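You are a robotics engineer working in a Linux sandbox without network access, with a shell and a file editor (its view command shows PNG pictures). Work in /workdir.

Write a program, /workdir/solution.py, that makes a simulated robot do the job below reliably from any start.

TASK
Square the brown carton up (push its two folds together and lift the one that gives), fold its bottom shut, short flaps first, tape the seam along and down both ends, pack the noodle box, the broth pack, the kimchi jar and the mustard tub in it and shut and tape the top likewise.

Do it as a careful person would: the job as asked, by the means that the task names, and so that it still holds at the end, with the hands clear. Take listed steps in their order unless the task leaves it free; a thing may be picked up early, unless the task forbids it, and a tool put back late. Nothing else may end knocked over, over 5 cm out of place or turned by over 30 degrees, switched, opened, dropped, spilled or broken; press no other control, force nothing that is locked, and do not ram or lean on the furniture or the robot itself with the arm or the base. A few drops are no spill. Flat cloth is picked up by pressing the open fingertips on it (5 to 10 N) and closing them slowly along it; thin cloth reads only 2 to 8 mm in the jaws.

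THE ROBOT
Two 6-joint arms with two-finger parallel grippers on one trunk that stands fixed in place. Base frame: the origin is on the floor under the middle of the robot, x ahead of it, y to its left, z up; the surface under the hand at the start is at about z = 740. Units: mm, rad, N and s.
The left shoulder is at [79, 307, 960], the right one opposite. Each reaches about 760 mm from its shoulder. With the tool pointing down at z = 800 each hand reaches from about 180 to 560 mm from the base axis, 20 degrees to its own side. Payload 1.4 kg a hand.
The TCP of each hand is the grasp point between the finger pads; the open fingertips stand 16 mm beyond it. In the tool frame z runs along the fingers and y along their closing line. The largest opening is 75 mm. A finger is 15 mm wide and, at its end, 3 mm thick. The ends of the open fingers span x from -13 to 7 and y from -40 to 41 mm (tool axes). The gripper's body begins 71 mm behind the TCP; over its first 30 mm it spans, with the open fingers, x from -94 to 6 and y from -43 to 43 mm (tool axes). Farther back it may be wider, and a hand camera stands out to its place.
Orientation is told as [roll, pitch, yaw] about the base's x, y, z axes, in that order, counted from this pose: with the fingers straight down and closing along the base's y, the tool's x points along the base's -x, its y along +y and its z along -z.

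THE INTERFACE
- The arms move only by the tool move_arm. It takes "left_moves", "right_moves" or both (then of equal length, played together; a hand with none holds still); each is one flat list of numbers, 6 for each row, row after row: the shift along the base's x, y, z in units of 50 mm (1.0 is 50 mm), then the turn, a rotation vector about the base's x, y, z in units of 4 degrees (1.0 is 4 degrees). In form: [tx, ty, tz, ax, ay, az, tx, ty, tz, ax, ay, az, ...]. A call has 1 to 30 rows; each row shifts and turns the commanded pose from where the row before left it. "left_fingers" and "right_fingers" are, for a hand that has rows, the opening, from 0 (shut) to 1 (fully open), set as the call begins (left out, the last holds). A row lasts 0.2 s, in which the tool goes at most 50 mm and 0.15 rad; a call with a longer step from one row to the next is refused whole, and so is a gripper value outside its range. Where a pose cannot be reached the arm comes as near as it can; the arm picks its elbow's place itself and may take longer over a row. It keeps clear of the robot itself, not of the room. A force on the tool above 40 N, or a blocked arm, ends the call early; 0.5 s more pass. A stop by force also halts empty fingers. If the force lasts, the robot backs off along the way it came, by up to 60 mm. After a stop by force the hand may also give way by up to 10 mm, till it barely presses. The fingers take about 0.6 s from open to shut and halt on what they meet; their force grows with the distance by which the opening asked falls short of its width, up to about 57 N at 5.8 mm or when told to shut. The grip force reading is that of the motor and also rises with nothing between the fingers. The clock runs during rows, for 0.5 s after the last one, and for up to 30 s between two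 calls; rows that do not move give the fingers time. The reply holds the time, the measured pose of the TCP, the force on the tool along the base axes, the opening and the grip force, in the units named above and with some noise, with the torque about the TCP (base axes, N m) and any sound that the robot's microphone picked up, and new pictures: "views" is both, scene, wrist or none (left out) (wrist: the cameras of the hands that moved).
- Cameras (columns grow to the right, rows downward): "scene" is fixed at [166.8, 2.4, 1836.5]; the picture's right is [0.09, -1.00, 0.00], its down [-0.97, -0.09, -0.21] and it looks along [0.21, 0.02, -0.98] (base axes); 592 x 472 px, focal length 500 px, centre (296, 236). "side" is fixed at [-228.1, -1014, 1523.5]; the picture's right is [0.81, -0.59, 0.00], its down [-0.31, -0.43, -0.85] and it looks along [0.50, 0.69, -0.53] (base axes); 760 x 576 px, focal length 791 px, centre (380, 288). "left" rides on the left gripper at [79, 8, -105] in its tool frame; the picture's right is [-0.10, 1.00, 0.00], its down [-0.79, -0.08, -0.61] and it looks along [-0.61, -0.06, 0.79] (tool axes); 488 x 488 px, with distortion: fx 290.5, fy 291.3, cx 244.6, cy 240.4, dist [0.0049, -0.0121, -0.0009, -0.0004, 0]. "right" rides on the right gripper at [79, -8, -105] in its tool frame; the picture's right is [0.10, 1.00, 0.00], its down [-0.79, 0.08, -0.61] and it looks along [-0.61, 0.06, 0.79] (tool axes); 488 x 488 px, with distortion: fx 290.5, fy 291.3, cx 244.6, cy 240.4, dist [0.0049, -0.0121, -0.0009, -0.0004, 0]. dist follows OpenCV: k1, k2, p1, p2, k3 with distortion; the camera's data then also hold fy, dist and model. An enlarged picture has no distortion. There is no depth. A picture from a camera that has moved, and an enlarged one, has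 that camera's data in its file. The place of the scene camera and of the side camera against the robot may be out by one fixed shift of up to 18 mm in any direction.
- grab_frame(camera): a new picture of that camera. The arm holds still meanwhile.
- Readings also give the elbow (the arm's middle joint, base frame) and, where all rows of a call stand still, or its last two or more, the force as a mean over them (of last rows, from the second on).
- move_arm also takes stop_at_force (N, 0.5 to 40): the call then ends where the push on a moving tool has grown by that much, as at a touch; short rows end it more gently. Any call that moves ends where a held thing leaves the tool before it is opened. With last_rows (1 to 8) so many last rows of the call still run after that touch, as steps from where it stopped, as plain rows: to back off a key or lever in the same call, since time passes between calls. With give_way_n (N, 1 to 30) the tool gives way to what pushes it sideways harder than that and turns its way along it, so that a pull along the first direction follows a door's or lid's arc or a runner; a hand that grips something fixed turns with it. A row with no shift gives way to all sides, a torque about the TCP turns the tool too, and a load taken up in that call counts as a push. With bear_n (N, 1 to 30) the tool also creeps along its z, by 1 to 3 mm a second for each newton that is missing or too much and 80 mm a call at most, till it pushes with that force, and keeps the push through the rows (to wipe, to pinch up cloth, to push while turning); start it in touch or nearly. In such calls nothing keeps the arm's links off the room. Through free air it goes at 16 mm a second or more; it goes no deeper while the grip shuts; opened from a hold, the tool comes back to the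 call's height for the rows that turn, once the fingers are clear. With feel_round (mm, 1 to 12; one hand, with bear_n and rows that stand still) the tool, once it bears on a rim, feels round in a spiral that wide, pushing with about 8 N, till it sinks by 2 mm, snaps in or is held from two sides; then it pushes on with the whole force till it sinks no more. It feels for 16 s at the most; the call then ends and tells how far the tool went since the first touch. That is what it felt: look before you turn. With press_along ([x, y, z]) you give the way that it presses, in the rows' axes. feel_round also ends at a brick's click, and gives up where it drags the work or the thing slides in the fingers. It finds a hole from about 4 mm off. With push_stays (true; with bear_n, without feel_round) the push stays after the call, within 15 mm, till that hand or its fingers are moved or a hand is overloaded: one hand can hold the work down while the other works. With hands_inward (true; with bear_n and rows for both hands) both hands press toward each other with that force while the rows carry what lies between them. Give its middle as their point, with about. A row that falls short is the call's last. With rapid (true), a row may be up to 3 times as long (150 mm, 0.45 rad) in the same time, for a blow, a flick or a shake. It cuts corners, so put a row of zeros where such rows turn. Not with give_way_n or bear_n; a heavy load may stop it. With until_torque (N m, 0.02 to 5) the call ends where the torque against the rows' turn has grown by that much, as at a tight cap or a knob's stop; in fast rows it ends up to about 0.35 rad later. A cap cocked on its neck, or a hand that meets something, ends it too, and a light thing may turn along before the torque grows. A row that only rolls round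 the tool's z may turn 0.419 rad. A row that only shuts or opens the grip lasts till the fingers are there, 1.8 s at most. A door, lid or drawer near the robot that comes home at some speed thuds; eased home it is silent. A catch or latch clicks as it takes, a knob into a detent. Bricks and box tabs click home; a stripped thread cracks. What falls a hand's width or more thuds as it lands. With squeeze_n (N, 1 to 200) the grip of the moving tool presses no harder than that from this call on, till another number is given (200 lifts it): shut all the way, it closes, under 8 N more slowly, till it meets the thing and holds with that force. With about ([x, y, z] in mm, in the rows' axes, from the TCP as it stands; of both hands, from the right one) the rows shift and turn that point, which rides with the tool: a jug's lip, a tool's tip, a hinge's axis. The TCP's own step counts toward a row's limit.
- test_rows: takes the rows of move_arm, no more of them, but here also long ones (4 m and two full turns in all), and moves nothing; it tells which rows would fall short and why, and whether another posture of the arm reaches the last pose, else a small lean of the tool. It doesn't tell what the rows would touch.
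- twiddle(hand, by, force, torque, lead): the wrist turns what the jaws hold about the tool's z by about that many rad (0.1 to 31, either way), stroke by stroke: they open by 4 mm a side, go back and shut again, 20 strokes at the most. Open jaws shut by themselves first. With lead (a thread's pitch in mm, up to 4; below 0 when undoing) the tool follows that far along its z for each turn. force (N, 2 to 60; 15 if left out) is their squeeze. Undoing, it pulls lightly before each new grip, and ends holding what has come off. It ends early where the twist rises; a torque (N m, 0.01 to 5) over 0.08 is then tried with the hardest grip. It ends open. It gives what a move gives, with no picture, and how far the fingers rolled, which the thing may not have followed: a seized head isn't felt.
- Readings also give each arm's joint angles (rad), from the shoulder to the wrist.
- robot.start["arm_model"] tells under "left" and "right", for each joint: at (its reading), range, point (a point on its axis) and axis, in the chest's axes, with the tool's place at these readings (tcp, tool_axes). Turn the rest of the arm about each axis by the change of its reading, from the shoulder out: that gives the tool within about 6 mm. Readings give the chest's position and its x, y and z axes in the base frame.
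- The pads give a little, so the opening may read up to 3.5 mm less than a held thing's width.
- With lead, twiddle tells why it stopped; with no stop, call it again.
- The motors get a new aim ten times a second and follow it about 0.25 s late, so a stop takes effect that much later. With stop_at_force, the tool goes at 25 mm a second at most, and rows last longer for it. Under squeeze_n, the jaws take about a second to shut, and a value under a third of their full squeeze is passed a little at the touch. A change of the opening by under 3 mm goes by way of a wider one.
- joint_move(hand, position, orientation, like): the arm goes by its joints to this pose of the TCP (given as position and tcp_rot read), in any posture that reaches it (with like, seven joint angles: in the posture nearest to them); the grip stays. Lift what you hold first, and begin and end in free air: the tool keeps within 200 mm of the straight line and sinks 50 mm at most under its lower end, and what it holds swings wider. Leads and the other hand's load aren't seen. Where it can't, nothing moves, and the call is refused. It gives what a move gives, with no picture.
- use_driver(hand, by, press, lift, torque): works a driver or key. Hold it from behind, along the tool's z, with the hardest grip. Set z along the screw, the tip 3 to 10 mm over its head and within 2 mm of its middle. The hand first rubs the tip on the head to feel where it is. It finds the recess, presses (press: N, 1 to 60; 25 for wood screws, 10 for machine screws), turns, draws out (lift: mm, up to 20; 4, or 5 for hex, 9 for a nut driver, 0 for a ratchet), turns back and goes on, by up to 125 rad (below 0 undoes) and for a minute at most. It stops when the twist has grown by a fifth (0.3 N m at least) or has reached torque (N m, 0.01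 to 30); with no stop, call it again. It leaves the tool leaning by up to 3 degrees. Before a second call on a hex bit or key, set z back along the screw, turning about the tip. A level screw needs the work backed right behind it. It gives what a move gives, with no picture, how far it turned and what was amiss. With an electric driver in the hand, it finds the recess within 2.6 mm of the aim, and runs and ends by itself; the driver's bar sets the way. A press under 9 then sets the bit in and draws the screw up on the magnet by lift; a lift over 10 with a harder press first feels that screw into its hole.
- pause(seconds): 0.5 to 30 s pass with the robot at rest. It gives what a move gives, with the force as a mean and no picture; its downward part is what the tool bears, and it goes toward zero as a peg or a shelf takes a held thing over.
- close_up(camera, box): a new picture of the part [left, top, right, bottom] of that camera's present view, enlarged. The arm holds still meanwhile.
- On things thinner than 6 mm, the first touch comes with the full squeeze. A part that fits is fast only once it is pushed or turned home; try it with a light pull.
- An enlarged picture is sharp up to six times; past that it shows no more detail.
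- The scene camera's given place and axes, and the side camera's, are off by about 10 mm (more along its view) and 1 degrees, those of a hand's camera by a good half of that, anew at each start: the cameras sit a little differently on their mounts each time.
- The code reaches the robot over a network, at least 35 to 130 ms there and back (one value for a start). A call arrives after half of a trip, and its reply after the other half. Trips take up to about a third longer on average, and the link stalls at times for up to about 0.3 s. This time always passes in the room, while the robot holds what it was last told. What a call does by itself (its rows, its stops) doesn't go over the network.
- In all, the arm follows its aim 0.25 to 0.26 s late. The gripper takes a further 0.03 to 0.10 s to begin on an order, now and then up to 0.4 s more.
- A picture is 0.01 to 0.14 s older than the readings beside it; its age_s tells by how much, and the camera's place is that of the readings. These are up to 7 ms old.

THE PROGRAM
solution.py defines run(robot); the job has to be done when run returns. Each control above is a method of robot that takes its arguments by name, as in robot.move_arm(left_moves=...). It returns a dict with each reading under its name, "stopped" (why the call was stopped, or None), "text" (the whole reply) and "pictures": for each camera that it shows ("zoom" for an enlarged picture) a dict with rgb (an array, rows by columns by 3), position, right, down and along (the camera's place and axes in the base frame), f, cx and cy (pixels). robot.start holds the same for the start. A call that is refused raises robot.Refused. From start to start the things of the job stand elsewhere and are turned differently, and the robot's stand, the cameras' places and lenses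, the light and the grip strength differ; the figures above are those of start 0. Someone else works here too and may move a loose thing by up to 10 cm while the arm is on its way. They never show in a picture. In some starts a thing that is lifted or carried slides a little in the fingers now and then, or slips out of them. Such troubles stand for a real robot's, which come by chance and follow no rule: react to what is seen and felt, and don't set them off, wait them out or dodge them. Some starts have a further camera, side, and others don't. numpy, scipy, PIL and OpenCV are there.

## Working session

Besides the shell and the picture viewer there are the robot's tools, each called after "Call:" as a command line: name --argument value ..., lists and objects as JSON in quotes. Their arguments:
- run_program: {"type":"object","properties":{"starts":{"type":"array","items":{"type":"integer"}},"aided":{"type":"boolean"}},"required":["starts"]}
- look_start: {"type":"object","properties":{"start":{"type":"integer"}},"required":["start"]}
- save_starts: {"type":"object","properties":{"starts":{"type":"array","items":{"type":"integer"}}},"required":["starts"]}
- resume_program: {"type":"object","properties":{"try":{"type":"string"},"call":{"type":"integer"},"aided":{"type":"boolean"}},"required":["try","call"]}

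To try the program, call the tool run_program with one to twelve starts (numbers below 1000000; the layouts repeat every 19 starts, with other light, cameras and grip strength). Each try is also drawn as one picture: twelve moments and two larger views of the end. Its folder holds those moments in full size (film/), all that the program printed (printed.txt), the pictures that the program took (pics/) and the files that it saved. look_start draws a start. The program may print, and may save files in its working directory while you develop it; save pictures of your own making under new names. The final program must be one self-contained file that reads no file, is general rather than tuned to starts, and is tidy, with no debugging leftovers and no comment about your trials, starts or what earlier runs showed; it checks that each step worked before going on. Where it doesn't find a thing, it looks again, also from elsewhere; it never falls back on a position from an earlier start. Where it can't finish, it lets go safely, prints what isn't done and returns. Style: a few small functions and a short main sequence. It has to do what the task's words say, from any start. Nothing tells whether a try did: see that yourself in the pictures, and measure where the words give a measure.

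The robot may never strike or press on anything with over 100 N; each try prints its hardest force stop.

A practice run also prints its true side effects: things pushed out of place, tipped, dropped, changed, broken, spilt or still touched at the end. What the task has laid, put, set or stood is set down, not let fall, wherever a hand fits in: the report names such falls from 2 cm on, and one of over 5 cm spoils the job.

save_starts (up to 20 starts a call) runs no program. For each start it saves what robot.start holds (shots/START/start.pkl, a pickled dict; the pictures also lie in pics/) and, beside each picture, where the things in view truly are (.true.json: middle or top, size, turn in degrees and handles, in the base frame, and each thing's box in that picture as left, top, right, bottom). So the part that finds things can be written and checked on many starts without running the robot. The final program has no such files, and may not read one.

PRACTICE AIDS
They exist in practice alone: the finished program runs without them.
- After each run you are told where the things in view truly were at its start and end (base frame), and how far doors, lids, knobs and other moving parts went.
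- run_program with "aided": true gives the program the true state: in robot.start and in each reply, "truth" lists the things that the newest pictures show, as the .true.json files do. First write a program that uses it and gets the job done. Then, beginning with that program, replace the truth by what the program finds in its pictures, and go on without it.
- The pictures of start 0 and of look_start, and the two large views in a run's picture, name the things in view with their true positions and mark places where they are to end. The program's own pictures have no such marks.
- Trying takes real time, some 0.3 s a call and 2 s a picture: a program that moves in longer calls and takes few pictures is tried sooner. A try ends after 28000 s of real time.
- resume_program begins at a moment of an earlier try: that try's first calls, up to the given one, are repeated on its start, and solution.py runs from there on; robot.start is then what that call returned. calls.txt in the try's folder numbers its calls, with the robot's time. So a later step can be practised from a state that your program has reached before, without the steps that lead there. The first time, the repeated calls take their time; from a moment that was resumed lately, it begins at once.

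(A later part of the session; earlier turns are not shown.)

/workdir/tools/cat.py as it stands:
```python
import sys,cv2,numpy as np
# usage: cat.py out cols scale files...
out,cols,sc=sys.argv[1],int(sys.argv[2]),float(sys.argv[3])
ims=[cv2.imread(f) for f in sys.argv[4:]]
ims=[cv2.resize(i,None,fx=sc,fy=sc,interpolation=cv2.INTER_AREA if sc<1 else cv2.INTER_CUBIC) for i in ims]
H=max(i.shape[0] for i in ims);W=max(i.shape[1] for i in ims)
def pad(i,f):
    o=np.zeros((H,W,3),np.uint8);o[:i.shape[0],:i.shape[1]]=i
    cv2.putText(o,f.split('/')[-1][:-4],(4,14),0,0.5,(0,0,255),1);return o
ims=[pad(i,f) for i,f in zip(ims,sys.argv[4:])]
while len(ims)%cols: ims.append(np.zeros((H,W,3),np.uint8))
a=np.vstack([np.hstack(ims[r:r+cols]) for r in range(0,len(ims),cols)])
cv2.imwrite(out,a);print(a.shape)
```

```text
truly, at the start (base frame, mm): brown carton middle [286.0, -141.0, 742.0], turned -59.0 degrees; noodle box middle [278.0, 154.0, 757.0], turned 15.0 degrees; brown carton inside top [244.0, -167.0, 818.0], turned -59.0 degrees; broth pack middle [210.0, 42.0, 772.0], turned 109.0 degrees; kimchi jar middle [428.0, 83.0, 770.0], turned 166.0 degrees; mustard tub middle [452.0, 171.0, 760.0], turned -173.0 degrees; brown carton left wall middle [268.0, -111.0, 748.0], turned to 2.0 degrees (shut 90.0, open 0.0); tie ring middle [258.0, 485.0, 746.0], turned -45.0 degrees; brown carton left top flap middle [345.0, -64.0, 748.0], turned to 0.0 degrees (shut 90.0, open 0.0); brown carton front top flap middle [366.0, -92.0, 742.0], turned to 0.0 degrees (shut 90.0, open 0.0); brown carton left bottom flap middle [191.0, -157.0, 748.0], turned to 0.0 degrees (shut 90.0, open 0.0); brown carton front bottom flap middle [206.0, -189.0, 742.0], turned to 0.0 degrees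 (shut 90.0, open 0.0); brown carton back wall middle [364.0, -269.0, 751.0], turned to 178.0 degrees (shut 90.0, open 0.0); splash pan middle [275.0, 310.0, 749.0], turned -78.0 degrees; brown carton back top flap middle [444.0, -221.0, 751.0], turned to 0.0 degrees (shut 90.0, open 0.0); cup washer foot middle [435.0, 435.0, 759.0], turned -90.0 degrees
truly, at the end (base frame, mm): brown carton middle [437.0, -104.0, 797.0], turned -36.0 degrees; noodle box middle [408.0, -152.0, 764.0], turned 144.0 degrees; brown carton inside top [392.0, -166.0, 748.0], turned -36.0 degrees; broth pack middle [373.0, -201.0, 775.0], turned 145.0 degrees; kimchi jar middle [407.0, -151.0, 811.0], turned 153.0 degrees; mustard tub middle [375.0, -200.0, 827.0], turned 82.0 degrees; tie ring middle [258.0, 485.0, 746.0], turned -45.0 degrees; red tape gun middle [360.0, -489.0, 769.0], turned 13.0 degrees; splash pan middle [275.0, 310.0, 749.0], turned -78.0 degrees; brown carton back wall middle [352.0, -232.0, 797.0], turned to 92.5 degrees (shut 90.0, open 0.0); cup washer foot middle [435.0, 435.0, 759.0], turned -90.0 degrees; brown carton back top flap middle [374.0, -201.0, 853.0], turned to 90.0 degrees (shut 90.0, open 0.0); pickled radish pot middle [155.0, -845.0, 763.0], turned -90.0 degrees; bean sprout pot middle [245.0, -845.0, 763.0], turned -90.0 degrees; kimchi pot middle [65.0, -845.0, 763.0], turned -90.0 degrees; brown carton right top flap middle [453.0, -212.0, 848.0], turned to 91.9 degrees (shut 90.0, open 0.0)
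truly, parts that move: brown carton left wall turns from 90 (shut) to 0 (open) degrees: 2 at the start, 2 to 135 on the way, 87.5 at the end; brown carton left top flap turns from 90 (shut) to 0 (open) degrees: 0 at the start, 0 to 153.6 on the way, 93 at the end; brown carton front top flap turns from 90 (shut) to 0 (open) degrees: 0 at the start, -32 to 90.4 on the way, 90.4 at the end; brown carton left bottom flap turns from 90 (shut) to 0 (open) degrees: 0 at the start, 0 to 152.9 on the way, 89.7 at the end; brown carton front bottom flap turns from 90 (shut) to 0 (open) degrees: 0 at the start, 0 to 90.4 on the way, 90 at the end; brown carton back wall turns from 90 (shut) to 0 (open) degrees: 178 at the start, 45 to 178 on the way, 92.5 at the end; brown carton back top flap turns from 90 (shut) to 0 (open) degrees: 0 at the start, -0.6 to 90.4 on the way, 90 at the end; brown carton back bottom flap turns from 90 (shut) to 0 (open) degrees: 0 at the start, -33 to 90.6 on the way, 90 at the end
Mishap: stopped in row 16 (left hand): the held thing left the tool; the commanded pose is now the measured one
Mishap: stopped in row 12 (right hand): the held thing left the tool; the commanded pose is now the measured one

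start 133: the program ran to its end; ended at 1221 s after 544 calls; force stops 0; side effects: none; picture: runs/089_start133/film.png
truly, at the start (base frame, mm): brown carton middle [448.0, -195.0, 742.0], turned -107.0 degrees; noodle box middle [391.0, 63.0, 757.0], turned -1.0 degrees; brown carton inside top [400.0, -180.0, 818.0], turned -107.0 degrees; broth pack middle [307.0, -72.0, 772.0], turned 24.0 degrees; kimchi jar middle [460.0, -22.0, 770.0], turned -100.0 degrees; mustard tub middle [569.0, -17.0, 760.0], turned 170.0 degrees; brown carton back bottom flap middle [314.0, -310.0, 751.0], turned to 0.0 degrees (shut 90.0, open 0.0); brown carton front bottom flap middle [358.0, -167.0, 742.0], turned to 0.0 degrees (shut 90.0, open 0.0); brown carton right bottom flap middle [307.0, -345.0, 744.0], turned to -0.0 degrees (shut 90.0, open 0.0); brown carton left bottom flap middle [372.0, -135.0, 748.0], turned to 0.0 degrees (shut 90.0, open 0.0); brown carton back wall middle [403.0, -338.0, 751.0], turned to 178.0 degrees (shut 90.0, open 0.0); brown carton right wall middle [393.0, -372.0, 744.0], turned to 2.0 degrees (shut 90.0, open 0.0); brown carton left wall middle [458.0, -161.0, 748.0], turned to 2.0 degrees (shut 90.0, open 0.0); brown carton back top flap middle [493.0, -366.0, 751.0], turned to 0.0 degrees (shut 90.0, open 0.0); brown carton right top flap middle [479.0, -398.0, 744.0], turned to -0.0 degrees (shut 90.0, open 0.0); brown carton front top flap middle [537.0, -223.0, 742.0], turned to 0.0 degrees (shut 90.0, open 0.0)
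truly, at the end (base frame, mm): brown carton middle [452.0, -99.0, 797.0], turned -40.0 degrees; noodle box middle [413.0, -144.0, 764.0], turned 133.0 degrees; brown carton inside top [402.0, -158.0, 748.0], turned -40.0 degrees; broth pack middle [374.0, -190.0, 775.0], turned -44.0 degrees; kimchi jar middle [416.0, -144.0, 811.0], turned -99.0 degrees; mustard tub middle [376.0, -179.0, 827.0], turned 100.0 degrees; tie ring middle [358.0, 385.0, 746.0], turned -45.0 degrees; brown carton back wall middle [358.0, -220.0, 797.0], turned to 92.6 degrees (shut 90.0, open 0.0); brown carton back top flap middle [382.0, -191.0, 853.0], turned to 90.3 degrees (shut 90.0, open 0.0); red tape gun middle [501.0, -580.0, 769.0], turned 0.0 degrees
truly, parts that move: brown carton back bottom flap turns from 90 (shut) to 0 (open) degrees: 0 at the start, -31.2 to 90.6 on the way, 90 at the end; brown carton front bottom flap turns from 90 (shut) to 0 (open) degrees: 0 at the start, -0.7 to 90.6 on the way, 90 at the end; brown carton right bottom flap turns from 90 (shut) to 0 (open) degrees: -0 at the start, -0 to 159.8 on the way, 89.7 at the end; brown carton left bottom flap turns from 90 (shut) to 0 (open) degrees: 0 at the start, 0 to 161.4 on the way, 89.7 at the end; brown carton back wall turns from 90 (shut) to 0 (open) degrees: 178 at the start, 45 to 178 on the way, 92.6 at the end; brown carton right wall turns from 90 (shut) to 0 (open) degrees: 2 at the start, 2 to 135.1 on the way, 87.4 at the end; brown carton left wall turns from 90 (shut) to 0 (open) degrees: 2 at the start, 2 to 135 on the way, 87.4 at the end; brown carton back top flap turns from 90 (shut) to 0 (open) degrees: 0 at the start, -0.5 to 90.5 on the way, 90.3 at the end

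start 134: the program ran to its end; ended at 1124 s after 531 calls; force stops 0; side effects: none; picture: runs/089_start134/film.png
truly, at the start (base frame, mm): brown carton middle [354.0, -78.0, 742.0], turned -73.0 degrees; noodle box middle [334.0, 205.0, 757.0], turned 17.0 degrees; brown carton inside top [307.0, -93.0, 818.0], turned -73.0 degrees; broth pack middle [284.0, 83.0, 772.0], turned -2.0 degrees; kimchi jar middle [368.0, 98.0, 770.0], turned 83.0 degrees; mustard tub middle [506.0, 127.0, 760.0], turned 123.0 degrees; brown carton front bottom flap middle [265.0, -107.0, 742.0], turned to 0.0 degrees (shut 90.0, open 0.0); brown carton back bottom flap middle [310.0, -250.0, 751.0], turned to 0.0 degrees (shut 90.0, open 0.0); brown carton left bottom flap middle [258.0, -72.0, 748.0], turned to 0.0 degrees (shut 90.0, open 0.0); brown carton back wall middle [399.0, -221.0, 751.0], turned to 178.0 degrees (shut 90.0, open 0.0); brown carton left wall middle [344.0, -45.0, 748.0], turned to 2.0 degrees (shut 90.0, open 0.0); brown carton right bottom flap middle [324.0, -282.0, 744.0], turned to -0.0 degrees (shut 90.0, open 0.0); brown carton right wall middle [410.0, -255.0, 744.0], turned to 2.0 degrees (shut 90.0, open 0.0); brown carton front top flap middle [444.0, -50.0, 742.0], turned to 0.0 degrees (shut 90.0, open 0.0); brown carton left top flap middle [430.0, -18.0, 748.0], turned to 0.0 degrees (shut 90.0, open 0.0); brown carton back top flap middle [489.0, -193.0, 751.0], turned to 0.0 degrees (shut 90.0, open 0.0)
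truly, at the end (base frame, mm): brown carton middle [451.0, -100.0, 797.0], turned -40.0 degrees; noodle box middle [412.0, -141.0, 764.0], turned -41.0 degrees; brown carton inside top [402.0, -158.0, 748.0], turned -40.0 degrees; broth pack middle [373.0, -192.0, 775.0], turned 144.0 degrees; kimchi jar middle [418.0, -143.0, 811.0], turned 64.0 degrees; mustard tub middle [384.0, -185.0, 827.0], turned 12.0 degrees; tie ring middle [308.0, 535.0, 746.0], turned -45.0 degrees; splash pan middle [325.0, 360.0, 749.0], turned -78.0 degrees; pickled radish pot middle [205.0, -795.0, 763.0], turned -90.0 degrees; kimchi pot middle [115.0, -795.0, 763.0], turned -90.0 degrees; red tape gun middle [439.0, -434.0, 769.0], turned -3.0 degrees; bean sprout pot middle [295.0, -795.0, 763.0], turned -90.0 degrees; brown carton back wall middle [357.0, -221.0, 797.0], turned to 92.6 degrees (shut 90.0, open 0.0); cup washer foot middle [485.0, 485.0, 759.0], turned -90.0 degrees; brown carton back top flap middle [382.0, -192.0, 853.0], turned to 90.2 degrees (shut 90.0, open 0.0); brown carton right top flap middle [459.0, -209.0, 846.0], turned to 94.6 degrees (shut 90.0, open 0.0)
truly, parts that move: brown carton front bottom flap turns from 90 (shut) to 0 (open) degrees: 0 at the start, -1.5 to 90.6 on the way, 90 at the end; brown carton back bottom flap turns from 90 (shut) to 0 (open) degrees: 0 at the start, -33.7 to 90.6 on the way, 90 at the end; brown carton left bottom flap turns from 90 (shut) to 0 (open) degrees: 0 at the start, 0 to 161.6 on the way, 89.7 at the end; brown carton back wall turns from 90 (shut) to 0 (open) degrees: 178 at the start, 45 to 178 on the way, 92.6 at the end; brown carton left wall turns from 90 (shut) to 0 (open) degrees: 2 at the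 start, 2 to 135.1 on the way, 87.4 at the end; brown carton right bottom flap turns from 90 (shut) to 0 (open) degrees: -0 at the start, -0 to 160.9 on the way, 89.7 at the end; brown carton right wall turns from 90 (shut) to 0 (open) degrees: 2 at the start, 2 to 135.1 on the way, 87.4 at the end; brown carton front top flap turns from 90 (shut) to 0 (open) degrees: 0 at the start, -30.5 to 90.4 on the way, 90.4 at the end

start 135: the program ran to its end; ended at 1258 s after 568 calls; force stops 0; side effects: none; picture: runs/089_start135/film.png
truly, at the start (base frame, mm): brown carton middle [384.0, -237.0, 742.0], turned -85.0 degrees; noodle box middle [444.0, 47.0, 757.0], turned 0.0 degrees; brown carton inside top [335.0, -241.0, 818.0], turned -85.0 degrees; broth pack middle [268.0, -35.0, 772.0], turned -41.0 degrees; kimchi jar middle [452.0, -50.0, 770.0], turned -175.0 degrees; mustard tub middle [586.0, 57.0, 760.0], turned -150.0 degrees; brown carton back bottom flap middle [303.0, -394.0, 751.0], turned to 0.0 degrees (shut 90.0, open 0.0); brown carton back wall middle [397.0, -386.0, 751.0], turned to 178.0 degrees (shut 90.0, open 0.0); tie ring middle [308.0, 385.0, 746.0], turned -45.0 degrees; brown carton front bottom flap middle [291.0, -244.0, 742.0], turned to 0.0 degrees (shut 90.0, open 0.0); brown carton left bottom flap middle [292.0, -209.0, 748.0], turned to 0.0 degrees (shut 90.0, open 0.0); brown carton left wall middle [381.0, -202.0, 748.0], turned to 2.0 degrees (shut 90.0, open 0.0); brown carton back top flap middle [490.0, -378.0, 751.0], turned to 0.0 degrees (shut 90.0, open 0.0); brown carton front top flap middle [478.0, -229.0, 742.0], turned to 0.0 degrees (shut 90.0, open 0.0); brown carton left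 top flap middle [471.0, -194.0, 748.0], turned to 0.0 degrees (shut 90.0, open 0.0); splash pan middle [325.0, 210.0, 749.0], turned -78.0 degrees
truly, at the end (base frame, mm): brown carton middle [445.0, -105.0, 797.0], turned -35.0 degrees; noodle box middle [409.0, -145.0, 764.0], turned 145.0 degrees; brown carton inside top [401.0, -168.0, 748.0], turned -35.0 degrees; broth pack middle [376.0, -200.0, 777.0], turned -34.0 degrees; kimchi jar middle [415.0, -153.0, 811.0], turned 173.0 degrees; mustard tub middle [380.0, -201.0, 829.0], turned 124.0 degrees; tie ring middle [308.0, 385.0, 746.0], turned -45.0 degrees; red tape gun middle [463.0, -577.0, 769.0], turned 0.0 degrees; brown carton back wall middle [362.0, -235.0, 797.0], turned to 92.5 degrees (shut 90.0, open 0.0); brown carton back top flap middle [384.0, -204.0, 853.0], turned to 90.3 degrees (shut 90.0, open 0.0)
truly, parts that move: brown carton back bottom flap turns from 90 (shut) to 0 (open) degrees: 0 at the start, -30.4 to 90.5 on the way, 90 at the end; brown carton back wall turns from 90 (shut) to 0 (open) degrees: 178 at the start, 45 to 178 on the way, 92.5 at the end; brown carton front bottom flap turns from 90 (shut) to 0 (open) degrees: 0 at the start, 0 to 90.4 on the way, 90 at the end; brown carton left bottom flap turns from 90 (shut) to 0 (open) degrees: 0 at the start, 0 to 154.4 on the way, 89.7 at the end; brown carton left wall turns from 90 (shut) to 0 (open) degrees: 2 at the start, 2 to 135 on the way, 87.5 at the end; brown carton back top flap turns from 90 (shut) to 0 (open) degrees: 0 at the start, -0.9 to 90.4 on the way, 90.3 at the end; brown carton front top flap turns from 90 (shut) to 0 (open) degrees: 0 at the start, -27.5 to 90.4 on the way, 90.4 at the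 end; brown carton left top flap turns from 90 (shut) to 0 (open) degrees: 0 at the start, -1.5 to 152.3 on the way, 91.8 at the end
Mishap: the noodle box is not where it was
Mishap: stopped in row 8 (left hand): the held thing left the tool; the commanded pose is now the measured one

start 136: the program ran to its end; ended at 454 s after 186 calls; force stops 0; side effects: none; picture: runs/089_start136/film.png
truly, at the start (base frame, mm): brown carton middle [322.0, -197.0, 742.0], turned -68.0 degrees; noodle box middle [338.0, -7.0, 757.0], turned 1.0 degrees; brown carton inside top [276.0, -215.0, 818.0], turned -68.0 degrees; broth pack middle [545.0, 107.0, 772.0], turned -138.0 degrees; kimchi jar middle [426.0, 92.0, 770.0], turned 67.0 degrees; mustard tub middle [522.0, 223.0, 760.0], turned -3.0 degrees; tie ring middle [308.0, 435.0, 746.0], turned -45.0 degrees; brown carton left wall middle [309.0, -164.0, 748.0], turned to 2.0 degrees (shut 90.0, open 0.0); brown carton left bottom flap middle [226.0, -198.0, 748.0], turned to 0.0 degrees (shut 90.0, open 0.0); brown carton front bottom flap middle [235.0, -232.0, 742.0], turned to 0.0 degrees (shut 90.0, open 0.0); brown carton back wall middle [379.0, -336.0, 751.0], turned to 178.0 degrees (shut 90.0, open 0.0); brown carton left top flap middle [392.0, -130.0, 748.0], turned to 0.0 degrees (shut 90.0, open 0.0); brown carton front top flap middle [409.0, -162.0, 742.0], turned to 0.0 degrees (shut 90.0, open 0.0); brown carton back bottom flap middle [292.0, -371.0, 751.0], turned to 0.0 degrees (shut 90.0, open 0.0); brown carton back top flap middle [466.0, -300.0, 751.0], turned to 0.0 degrees (shut 90.0, open 0.0); splash pan middle [325.0, 260.0, 749.0], turned -78.0 degrees
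truly, at the end (base frame, mm): brown carton middle [322.0, -197.0, 742.0], turned -68.0 degrees; noodle box middle [338.0, -7.0, 757.0], turned 1.0 degrees; brown carton inside top [276.0, -215.0, 818.0], turned -68.0 degrees; broth pack middle [545.0, 107.0, 772.0], turned -138.0 degrees; kimchi jar middle [405.0, 144.0, 770.0], turned 67.0 degrees; mustard tub middle [522.0, 223.0, 760.0], turned -3.0 degrees; tie ring middle [308.0, 435.0, 746.0], turned -45.0 degrees; brown carton right bottom flap middle [308.0, -402.0, 744.0], turned to -0.0 degrees (shut 90.0, open 0.0); brown carton back bottom flap middle [292.0, -371.0, 751.0], turned to 0.0 degrees (shut 90.0, open 0.0); red tape gun middle [381.0, -518.0, 769.0], turned 5.0 degrees; brown carton back wall middle [379.0, -336.0, 751.0], turned to 178.0 degrees (shut 90.0, open 0.0); brown carton front bottom flap middle [235.0, -232.0, 742.0], turned to 0.0 degrees (shut 90.0, open 0.0); splash pan middle [325.0, 260.0, 749.0], turned -78.0 degrees; brown carton left bottom flap middle [226.0, -198.0, 748.0], turned to 0.0 degrees (shut 90.0, open 0.0); cup washer foot middle [485.0, 385.0, 759.0], turned -90.0 degrees; brown carton right top flap middle [475.0, -334.0, 744.0], turned to -0.0 degrees (shut 90.0, open 0.0)
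truly, parts that move: brown carton left wall turns from 90 (shut) to 0 (open) degrees: 2 at the start, 2 to 2 on the way, 2 at the end; brown carton left bottom flap turns from 90 (shut) to 0 (open) degrees: 0 at the start, 0 to 0 on the way, 0 at the end; brown carton front bottom flap turns from 90 (shut) to 0 (open) degrees: 0 at the start, 0 to 0 on the way, 0 at the end; brown carton back wall turns from 90 (shut) to 0 (open) degrees: 178 at the start, 178 to 178 on the way, 178 at the end; brown carton left top flap turns from 90 (shut) to 0 (open) degrees: 0 at the start, 0 to 0 on the way, 0 at the end; brown carton front top flap turns from 90 (shut) to 0 (open) degrees: 0 at the start, 0 to 0 on the way, 0 at the end; brown carton back bottom flap turns from 90 (shut) to 0 (open) degrees: 0 at the start, 0 to 0 on the way, 0 at the end; brown carton back top flap turns from 90 (shut) to 0 (open) degrees: 0 at the start, 0 to 0 on the way, 0 at the end
he noodle box
Mishap: there is no room to move the noodle box
Mishap: it failed 8 times
Mishap: there is no room to move the noodle box
Mishap: there is no room to move the noodle box
Mishap: there is no room to move the noodle box
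Mishap: there is no room to move the noodle box
Mishap: there is no room to move the noodle box
Mishap: there is no room to move the noodle box
Mishap: there is no room to move the noodle box
Mishap: there is no room to move the noodle box
Mishap: it failed 8 times
Mishap: there is no room to move the noodle box
Mishap: there is no room to move the noodle box
Mishap: there is no room to move the noodle box
Mishap: there is no room to move the noodle box
Mishap: there is no room to move the noodle box
Mishap: there is no room to move the noodle box
Mishap: there is no room to move the noodle box
Mishap: there is no room to move the noodle box
Mishap: it failed 8 times
Mishap: there is no room to move the noodle box
Mishap: there is no room to move the noodle box
Mishap: there is no room to move the noodle box
Mishap: there is no room to move the noodle box
Mishap: there is no room to move the noodle box
Mishap: there is no room to move the noodle box
Mishap: there is no room to move the noodle box
Mishap: there is no room to move the noodle box
Mishap: it failed 8 times
Mishap: there is no room to move the noodle box
Mishap: there is no room to move the noodle box
Mishap: there is no room to move the noodle box
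Mishap: there is no room to move the noodle box
Mishap: there is no room to move the noodle box
Mishap: there is no room to move the noodle box
Mishap: there is no room to move the noodle box
Mishap: there is no room to move the noodle box
Mishap: it failed 8 times
Mishap: there is no room to move the noodle box
Mishap: there is no room to move the noodle box
Mishap: there is no room to move the noodle box
Mishap: there is no room to move the noodle box
Mishap: there is no room to move the noodle box
Mishap: there is no room to move the noodle box
Mishap: there is no room to move the noodle box
Mishap: there is no room to move the noodle box
Mishap: it failed 8 times
Stopped, as the carton stayed as it was. Not done: square the carton up, stand it bottom up, fold the short bottom flaps, fold the long bottom flaps, tape the bottom, turn the carton over, pack the noodle box, pack the broth pack, pack the kimchi jar, pack the mustard tub, fold the short top flaps, fold the long top flaps, tape the top, put the tape gun back.

start 137: the program ran to its end; ended at 1132 s after 518 calls; force stops 0; side effects: none; picture: runs/089_start137/film.png
truly, at the start (base frame, mm): brown carton middle [415.0, -172.0, 742.0], turned -103.0 degrees; noodle box middle [443.0, 39.0, 757.0], turned 176.0 degrees; brown carton inside top [366.0, -161.0, 818.0], turned -103.0 degrees; broth pack middle [626.0, 5.0, 772.0], turned 102.0 degrees; kimchi jar middle [528.0, 176.0, 770.0], turned 160.0 degrees; mustard tub middle [299.0, 38.0, 760.0], turned 73.0 degrees; brown carton left bottom flap middle [335.0, -118.0, 748.0], turned to 0.0 degrees (shut 90.0, open 0.0); brown carton front bottom flap middle [323.0, -152.0, 742.0], turned to 0.0 degrees (shut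 90.0, open 0.0); tie ring middle [358.0, 435.0, 746.0], turned -45.0 degrees; brown carton left wall middle [422.0, -138.0, 748.0], turned to 2.0 degrees (shut 90.0, open 0.0); brown carton back bottom flap middle [290.0, -298.0, 751.0], turned to 0.0 degrees (shut 90.0, open 0.0); brown carton back wall middle [382.0, -318.0, 751.0], turned to 178.0 degrees (shut 90.0, open 0.0); brown carton left top flap middle [510.0, -158.0, 748.0], turned to 0.0 degrees (shut 90.0, open 0.0); brown carton front top flap middle [506.0, -193.0, 742.0], turned to 0.0 degrees (shut 90.0, open 0.0); brown carton right bottom flap middle [286.0, -333.0, 744.0], turned to -0.0 degrees (shut 90.0, open 0.0); brown carton right wall middle [374.0, -353.0, 744.0], turned to 2.0 degrees (shut 90.0, open 0.0)
truly, at the end (base frame, mm): brown carton middle [448.0, -106.0, 797.0], turned -38.0 degrees; noodle box middle [413.0, -145.0, 764.0], turned 142.0 degrees; brown carton inside top [401.0, -166.0, 748.0], turned -38.0 degrees; broth pack middle [382.0, -198.0, 775.0], turned -39.0 degrees; kimchi jar middle [418.0, -146.0, 811.0], turned 143.0 degrees; mustard tub middle [381.0, -196.0, 827.0], turned -36.0 degrees; tie ring middle [358.0, 435.0, 746.0], turned -45.0 degrees; red tape gun middle [434.0, -547.0, 769.0], turned 7.0 degrees; brown carton back wall middle [359.0, -231.0, 797.0], turned to 92.6 degrees (shut 90.0, open 0.0); brown carton back top flap middle [382.0, -201.0, 853.0], turned to 90.1 degrees (shut 90.0, open 0.0); splash pan middle [375.0, 260.0, 749.0], turned -78.0 degrees; kimchi pot middle [165.0, -895.0, 763.0], turned -90.0 degrees
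truly, parts that move: brown carton left bottom flap turns from 90 (shut) to 0 (open) degrees: 0 at the start, 0 to 154.8 on the way, 89.7 at the end; brown carton front bottom flap turns from 90 (shut) to 0 (open) degrees: 0 at the start, -1.4 to 90.4 on the way, 90 at the end; brown carton left wall turns from 90 (shut) to 0 (open) degrees: 2 at the start, 2 to 135 on the way, 87.4 at the end; brown carton back bottom flap turns from 90 (shut) to 0 (open) degrees: 0 at the start, -33.3 to 90.5 on the way, 90 at the end; brown carton back wall turns from 90 (shut) to 0 (open) degrees: 178 at the start, 45 to 178 on the way, 92.6 at the end; brown carton left top flap turns from 90 (shut) to 0 (open) degrees: 0 at the start, -1.5 to 152.4 on the way, 91.8 at the end; brown carton front top flap turns from 90 (shut) to 0 (open) degrees: 0 at the start, -32.5 to 90.4 on the way, 90.4 at the end; brown carton right bottom flap turns from 90 (shut) to 0 (open) degrees: -0 at the start, -0 to 160.8 on the way, 89.7 at the end
Mishap: the broth pack is not where it was
Mishap: the kimchi jar is not where it was
```

```bash
cd /workdir; python3 tools/tapes.py 089; head -20 runs/089_start136/printed.txt; ls runs/089_start136/pics | head -30; head -50 runs/089_start136/calls.txt
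```

```text
Mishap: there is no room to move the noodle box
Mishap: there is no room to move the noodle box
Mishap: there is no room to move the noodle box
Mishap: there is no room to move the noodle box
Mishap: there is no room to move the noodle box
Mishap: there is no room to move the noodle box
Mishap: there is no room to move the noodle box
Mishap: there is no room to move the noodle box
Mishap: it failed 8 times
Mishap: there is no room to move the noodle box
Mishap: there is no room to move the noodle box
Mishap: there is no room to move the noodle box
Mishap: there is no room to move the noodle box
Mishap: there is no room to move the noodle box
Mishap: there is no room to move the noodle box
Mishap: there is no room to move the noodle box
Mishap: there is no room to move the noodle box
Mishap: it failed 8 times
Mishap: there is no room to move the noodle box
Mishap: there is no room to move the noodle box
000_left.json
000_left.png
000_right.json
000_right.png
000_scene.json
000_scene.png
000_side.json
000_side.png
002_scene.json
002_scene.png
006_scene.json
006_scene.png
010_scene.json
010_scene.png
012_right.json
012_right.png
016_left.json
016_left.png
018_left.json
018_left.png
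032_scene.json
032_scene.png
035_left.json
035_left.png
037_left.json
037_left.png
051_scene.json
051_scene.png
053_scene.json
053_scene.png
1 3.6 s move_arm
2 3.7 s grab_frame
3 10.2 s move_arm
4 11.2 s move_arm
5 11.3 s grab_frame
6 12.4 s move_arm
7 19.0 s move_arm
8 19.1 s grab_frame
9 22.4 s move_arm
10 22.5 s grab_frame
11 23.9 s move_arm
12 30.4 s move_arm
13 30.5 s grab_frame
14 31.9 s move_arm
15 32.0 s grab_frame
16 32.9 s move_arm
17 34.7 s move_arm
18 37.5 s move_arm
19 39.6 s move_arm
20 42.0 s move_arm
21 44.4 s move_arm
22 46.2 s move_arm
23 47.4 s move_arm
24 48.4 s move_arm
25 52.0 s move_arm
26 52.1 s grab_frame
27 63.4 s move_arm
28 63.5 s grab_frame
29 65.0 s move_arm
30 65.1 s grab_frame
31 66.0 s move_arm
32 67.8 s move_arm
33 70.5 s move_arm
34 72.7 s move_arm
35 75.1 s move_arm
36 77.5 s move_arm
37 79.3 s move_arm
38 80.5 s move_arm
39 81.5 s move_arm
40 85.1 s move_arm
41 85.2 s grab_frame
42 89.8 s pause
43 89.9 s grab_frame
44 94.5 s pause
45 94.6 s grab_frame
46 99.2 s pause
47 99.3 s grab_frame
48 103.8 s pause
49 103.9 s grab_frame
50 108.5 s pause
```

View /workdir/view/a.png

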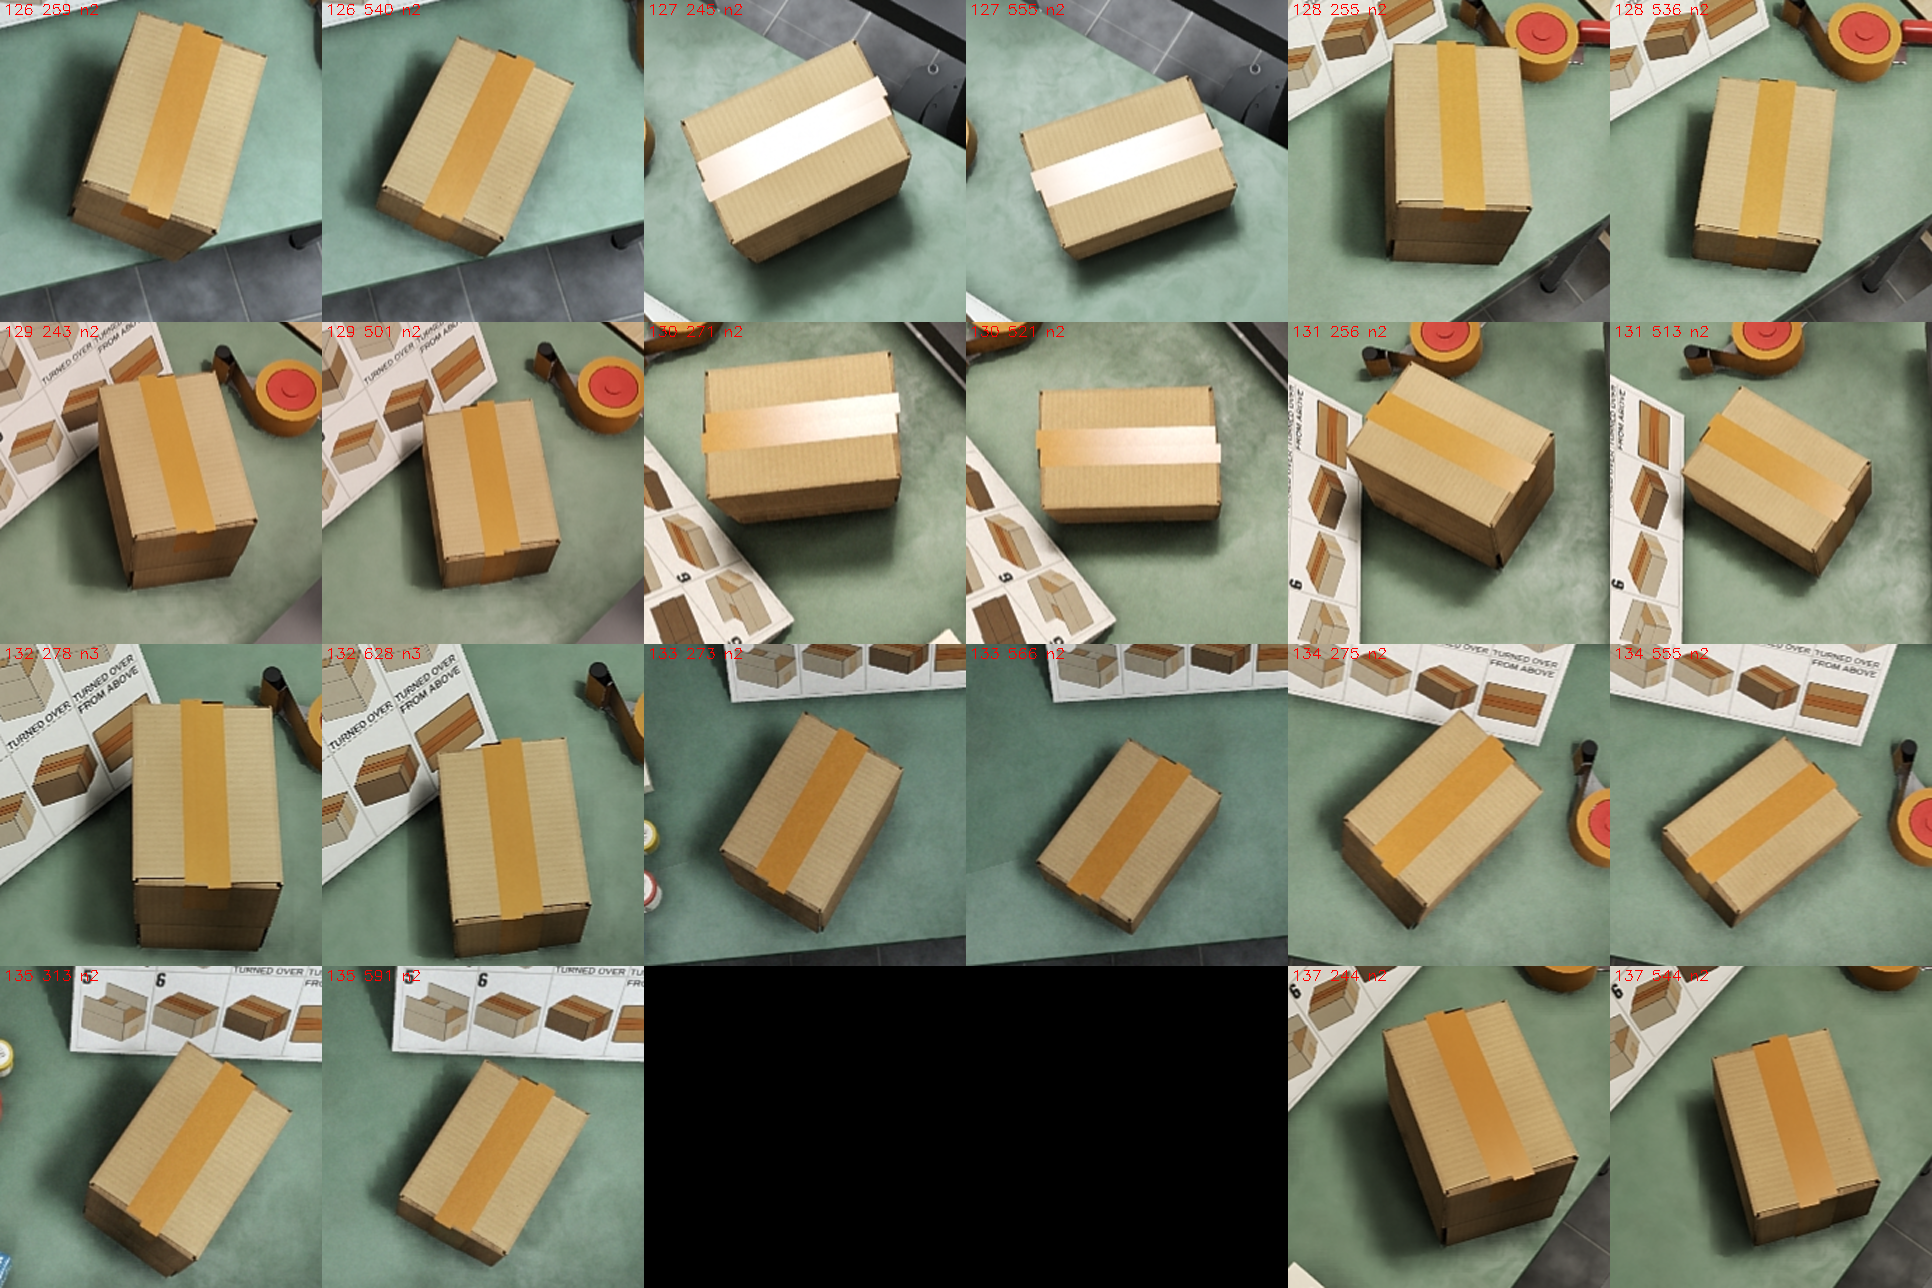

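```bash
cd /workdir; sed -n 1,140p src/carton.py
```

```text
# ---------------------------------------------------------------- making the carton

def choose_station(scene):
    """Where the carton is to stand: between the table's edge and the leaflet, clear of the gun, and within reach."""
    def x_of(line):
        return line.origin[0] + (line.origin[1] + 150) * line.along[1]

    x = max(x_of(scene.edge) + 125, np.clip(x_of(scene.leaflet) - 150, 370, 400))
    reach = SHOULDER['left'][1] - np.sqrt(580 ** 2 - (x - SHOULDER['left'][0]) ** 2)
    scene.station = Frame(x, max(reach, scene.carton.origin[1] - 20, scene.gun.home.world(Gun.ROLL)[1] + 260), 90)


def drag(scene, goal):
    """Slide the flat carton to a goal, with a fingertip of each hand pressing on it."""
    rig, flat = scene.rig, scene.carton
    spots = {hand: vec(125 * hand.sign, np.clip((flat.at(125 * hand.sign)[0] - 340) / -flat.across[0], -105, 0), 9)
             for hand in rig.hands}

    def on_card(hand, share, lift, pull=0):
        P, ahead = (flat.toward(goal, k).world(spots[hand]) + lift * Z for k in (share, share + 0.1))
        R = hand.leaned(P, aim(slant(hand.outward(P), 15 * (hand.sign > 0)), -hand.outward(P)))
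        return hand.pose(P, R, pull * unit(ahead - P))

    rig.gather(on_card, (0, 130), 0, 0)
    rig.both(on_card, (0, 16))
    rig.both(on_card, *[(0, 16)] * 14, *[(k / 6, 16, 3.5) for k in range(7)], (1, 16),
             speed=75, bear_n=6, press_along=DOWNWARD)
    rig.play({hand: [(hand.p + 40 * Z, hand.R)] for hand in rig.hands})
    rig.sync()
    rig.both(on_card, (1, 130))
    scene.carton = goal


def lay_ready(scene):
    """Make room round the flat carton and lay it straight before the station."""
    x, y, _ = scene.station.origin
    goal = Frame(x, max(scene.carton.origin[1], y - 105, scene.gun.home.world(Gun.ROLL)[1] + 322), 90)
    for _ in range(4):
        flat = scene.carton
        left, near, _ = goal.local(flat.origin)
        ready = -14 < left < 28 and abs(near) < 24 and abs(flat.azimuth - 90) < 6
        end = flat if ready else goal
        fold = end.moved(FLAT.size[0] / 2)
        swept = [Zone(flat.toward(end, k / 3), *FLAT.size[:2], margin=15) for k in range(4)]
        opened = [Zone(fold.moved(b=-25), 150, 190), Zone(fold.moved(-sidestep(scene, end)), 210, 290)]
        clear(scene, swept + opened + [turning_zone(scene)], within=0 if ready else 8)
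        if ready:
            return scene.carton
        drag(scene, goal.moved(4))
        scene.find_carton()
    raise Failed('the flat carton would not slide into place')


def sidestep(scene, flat):
    """How far the carton is pulled to the right while it opens."""
    return np.clip(flat.origin[1] + SHORT / 2 - scene.station.origin[1], 0, 90)


def opening(hand, fold, R, side, deg, squeeze, down=0, ahead=0):
    """The aim that holds the carton's right fold, which lay at fold, opened by an angle."""
    P = fold + SHORT * ((cos(2) - cos(deg)) * side + (sin(deg) - sin(2)) * Z)
    diagonal = unit((LONG + SHORT * cos(deg)) * side - SHORT * sin(deg) * Z)
    return hand.pose(P, R, squeeze * diagonal - down * Z + ahead * side)


def pry(hand, post, table, R, side):
    """Push the right fold toward the post and lift it till it gives; gives where it lay.
    Pushed too low, the carton rises shut; too high, the finger slips over the fold."""
    def advance(*angles, speed=40):
        hand.go(*[opening(hand, fold, R, side, deg, np.interp(deg, (20, 40), (22, 7))) for deg in angles], speed=speed)
        return (hand.where() - fold) @ side

    height, step, last = 9.0, 2.2, 0
    for _ in range(6):
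        hand.settle(table + height * Z, R)
        while (post - hand.where()) @ side > 392:
            hand.touch(((post - hand.where()) @ side - 345) * side, 3)
        fold = hand.where()
        held = (post - fold) @ side > 355 and advance(2) < 32 and advance(4, 7, 12, 20, speed=20) < 50
        if held and advance(25, 30, 35, 40, 45) > 46:
            return fold
        table = table + ((post - table) @ side - 402) * side
        if held:
            advance(35, 25, 15, 8, 2)
        else:
            hand.go(hand.pose(hand.where() + 20 * Z, R), hand.pose(table + 45 * Z, R), speed=100)
        way = 1 if held else -1
        step /= 2 if way == -last else 1
        height, last = height + way * step, way
    raise Failed('neither fold would give')


def square_up(scene):
    """The left hand stands as a post at one fold; the right one pushes the other fold against it and lifts it."""
    flat, rig = lay_ready(scene), scene.rig
    left, right, side = rig.left, rig.right, flat.along
    axes = {hand: aim(-0.3 * flat.across - 0.38 * hand.sign * side - 0.85 * Z, flat.across) for hand in rig.hands}

    def beside(hand, height):
        return hand.pose(flat.at(hand.sign * (FLAT.size[0] / 2 + 17), 0, height), axes[hand])

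    def opened(*how):
        return opening(right, fold, axes[right], side, *how)

    rig.gather(beside, [150], 4, 0)
    rig.both(beside, [24])
    table = right.lower(40, 5)
    right.leave(20 * Z)
    left.lower(40, 5)
    post = left.lower(15, 15, push_stays=True)
    check(max(table[2], post[2]) < TABLE + 22, 'the fingers did not meet the table')
    fold = pry(right, post, table, axes[right], side)
    right.go(*[opened(deg, 7) for deg in range(50, 71, 5)], speed=60)
    left.leave(20 * Z)
    step = -sidestep(scene, flat) * side
    rig.play({hand: [(hand.p + step, hand.R)] for hand in rig.hands}, speed=60)
    fold = fold + step
    right.go(*[opened(deg, 5, (deg - 70) * 0.4) for deg in range(75, 91, 5)], speed=60)
    left.leave(25 * side + 40 * Z)
    left.shift(100 * side + 120 * Z)
    right.go(*[opened(deg, 0, 8 - (deg - 90) / 12.5, (140 - deg) / 20) for deg in range(95, 136, 5)], speed=60)
    for deg in (140, 145):
        if right.read('force')[2] < 17:
            right.go(opened(deg, 0, 4), speed=60)
    rig.pause(8)
    right.go(*[opened(deg, 0, np.interp(deg, (90, 135), (0, 5))) for deg in range(140, 89, -5)], speed=60)
    right.leave(60 * Z - 30 * side)
    scene.carton = Frame(*(fold + (SHORT + LONG / 2) * side)[:2], flat.azimuth)


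def stand_up(scene, height):
    """Pinch the lying carton's upper near flap and stand the carton on its far end, at the station."""
    clear(scene, [turning_zone(scene)])
    hand, tube, half = scene.rig.left, scene.carton, (height + FLAP) / 2
    first, last = tube.origin + half * X, scene.station.origin - OUTER_SHORT / 2 * X

    def axes(pitch):
        ahead = turn(Y, pitch) @ X
```

```bash
cd /workdir; ls -t tools | head -20; ls -t /tmp/*.py | head; python3 tools/cat.py view/a.png 3 1.2 runs/089_start136/pics/010_scene.png runs/089_start136/pics/032_scene.png runs/089_start136/pics/051_scene.png; grep -n "def \|^class " src/motion.py src/kin.py
```

```text
rips.py
tapes.py
picof.py
off.py
plan.py
tops.py
wrist.py
last_end.py
dry.py
boxcrop.py
flaptest.py
lineup.py
ends.py
boxset.py
names.py
v3.py
v2.py
v1.py
vlib.py
showdata.py
/tmp/t5.py
/tmp/t4.py
/tmp/t3.py
/tmp/t2.py
/tmp/t1.py
/tmp/t102.py
/tmp/e.py
/tmp/b.py
/tmp/a.py
/tmp/dbg12.py
(566, 2130, 3)
src/motion.py:6:class Hand:
src/motion.py:12:    def __init__(self, rig, side):
src/motion.py:20:    def read(self, name):
src/motion.py:24:    def axes(self):
src/motion.py:28:    def width(self):
src/motion.py:32:    def parked(self):
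src/motion.py:35:    def where(self, point=TIP):
src/motion.py:38:    def outward(self, P):
src/motion.py:41:    def reaches(self, P, R, point=TIP, margin=0):
src/motion.py:44:    def leaned(self, P, R, point=TIP):
src/motion.py:49:    def pose(self, P, R, push=ZERO, point=TIP):
src/motion.py:59:    def line(self, A, B, R, point=TIP):
src/motion.py:64:    def swing(self, goal, start=None):
src/motion.py:70:    def rise(self, height, point=TIP):
src/motion.py:77:    def route(self, P, R, height, point=TIP):
src/motion.py:82:    def sync(self):
src/motion.py:86:    def relax(self):
src/motion.py:90:    def go(self, *aims, jaws=None, **options):
src/motion.py:93:    def shift(self, d, **options):
src/motion.py:96:    def leave(self, d, **options):
src/motion.py:101:    def settle(self, P, R, point=TIP):
src/motion.py:107:    def touch(self, d, force):
src/motion.py:111:    def lower(self, drop, force, **options):
src/motion.py:121:    def bear(self, P, R, push, point=TIP, tries=6):
src/motion.py:134:    def grip(self, jaws, rows=4, **options):
src/motion.py:138:class Rig:
src/motion.py:141:    def __init__(self, robot):
src/motion.py:145:    def play(self, paths, jaws=None, speed=220.0, spin=38.0, patience=8, **options):
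src/motion.py:172:    def tracks(paths, speed, spin):
src/motion.py:186:    def both(self, aim_of, *steps, **options):
src/motion.py:190:    def gather(self, aim_of, step, left, right):
src/motion.py:194:    def squeeze(self, aim_of, first, steps, force, speed):
src/motion.py:203:    def park(self, *hands):
src/motion.py:210:    def sync(self, *hands):
src/motion.py:214:    def pause(self, seconds):
src/motion.py:217:    def listen(self):
src/motion.py:222:    def picture(self, camera):
src/kin.py:22:class Failed(Exception):
src/kin.py:26:def check(condition, complaint):
src/kin.py:33:def vec(*a):
src/kin.py:37:def norm(v):
src/kin.py:41:def unit(v):
src/kin.py:45:def sin(deg):
src/kin.py:49:def cos(deg):
src/kin.py:53:def level(v, normal):
src/kin.py:58:def azimuth_of(v):
src/kin.py:62:def turn(axis, deg):
src/kin.py:66:def rotvec(R):
src/kin.py:70:def aim(z, x):
src/kin.py:77:def slant(toward, by, ahead=X, then=0):
src/kin.py:82:def block(length, width, height, at=ZERO):
src/kin.py:86:def drum(width, height, at=ZERO):
src/kin.py:90:def grid(length, width, step):
src/kin.py:95:class Frame:
src/kin.py:98:    def __init__(self, x, y, azimuth=0.0, z=TABLE):
src/kin.py:103:    def at(self, a=0, b=0, z=0):
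src/kin.py:106:    def world(self, points):
src/kin.py:109:    def local(self, points):
src/kin.py:112:    def moved(self, a=0, b=0, z=0, by=0):
src/kin.py:116:    def facing(self, azimuth, period=180):
src/kin.py:120:    def toward(self, other, share):
src/kin.py:123:    def distance(self, other):
src/kin.py:127:class Zone:
src/kin.py:130:    def __init__(self, frame, length, width, height=500, margin=0):
src/kin.py:133:    def gap(self, points):
src/kin.py:149:def chain(side, q):
src/kin.py:159:def joints(side, p, R):
src/kin.py:174:def slack(side, p, R):
src/kin.py:180:def posture(side, P, R, point=TIP, bend=np.zeros(6), margin=0.05):
src/kin.py:185:    def miss(q):
src/kin.py:194:def nearest(side, p, R):
```

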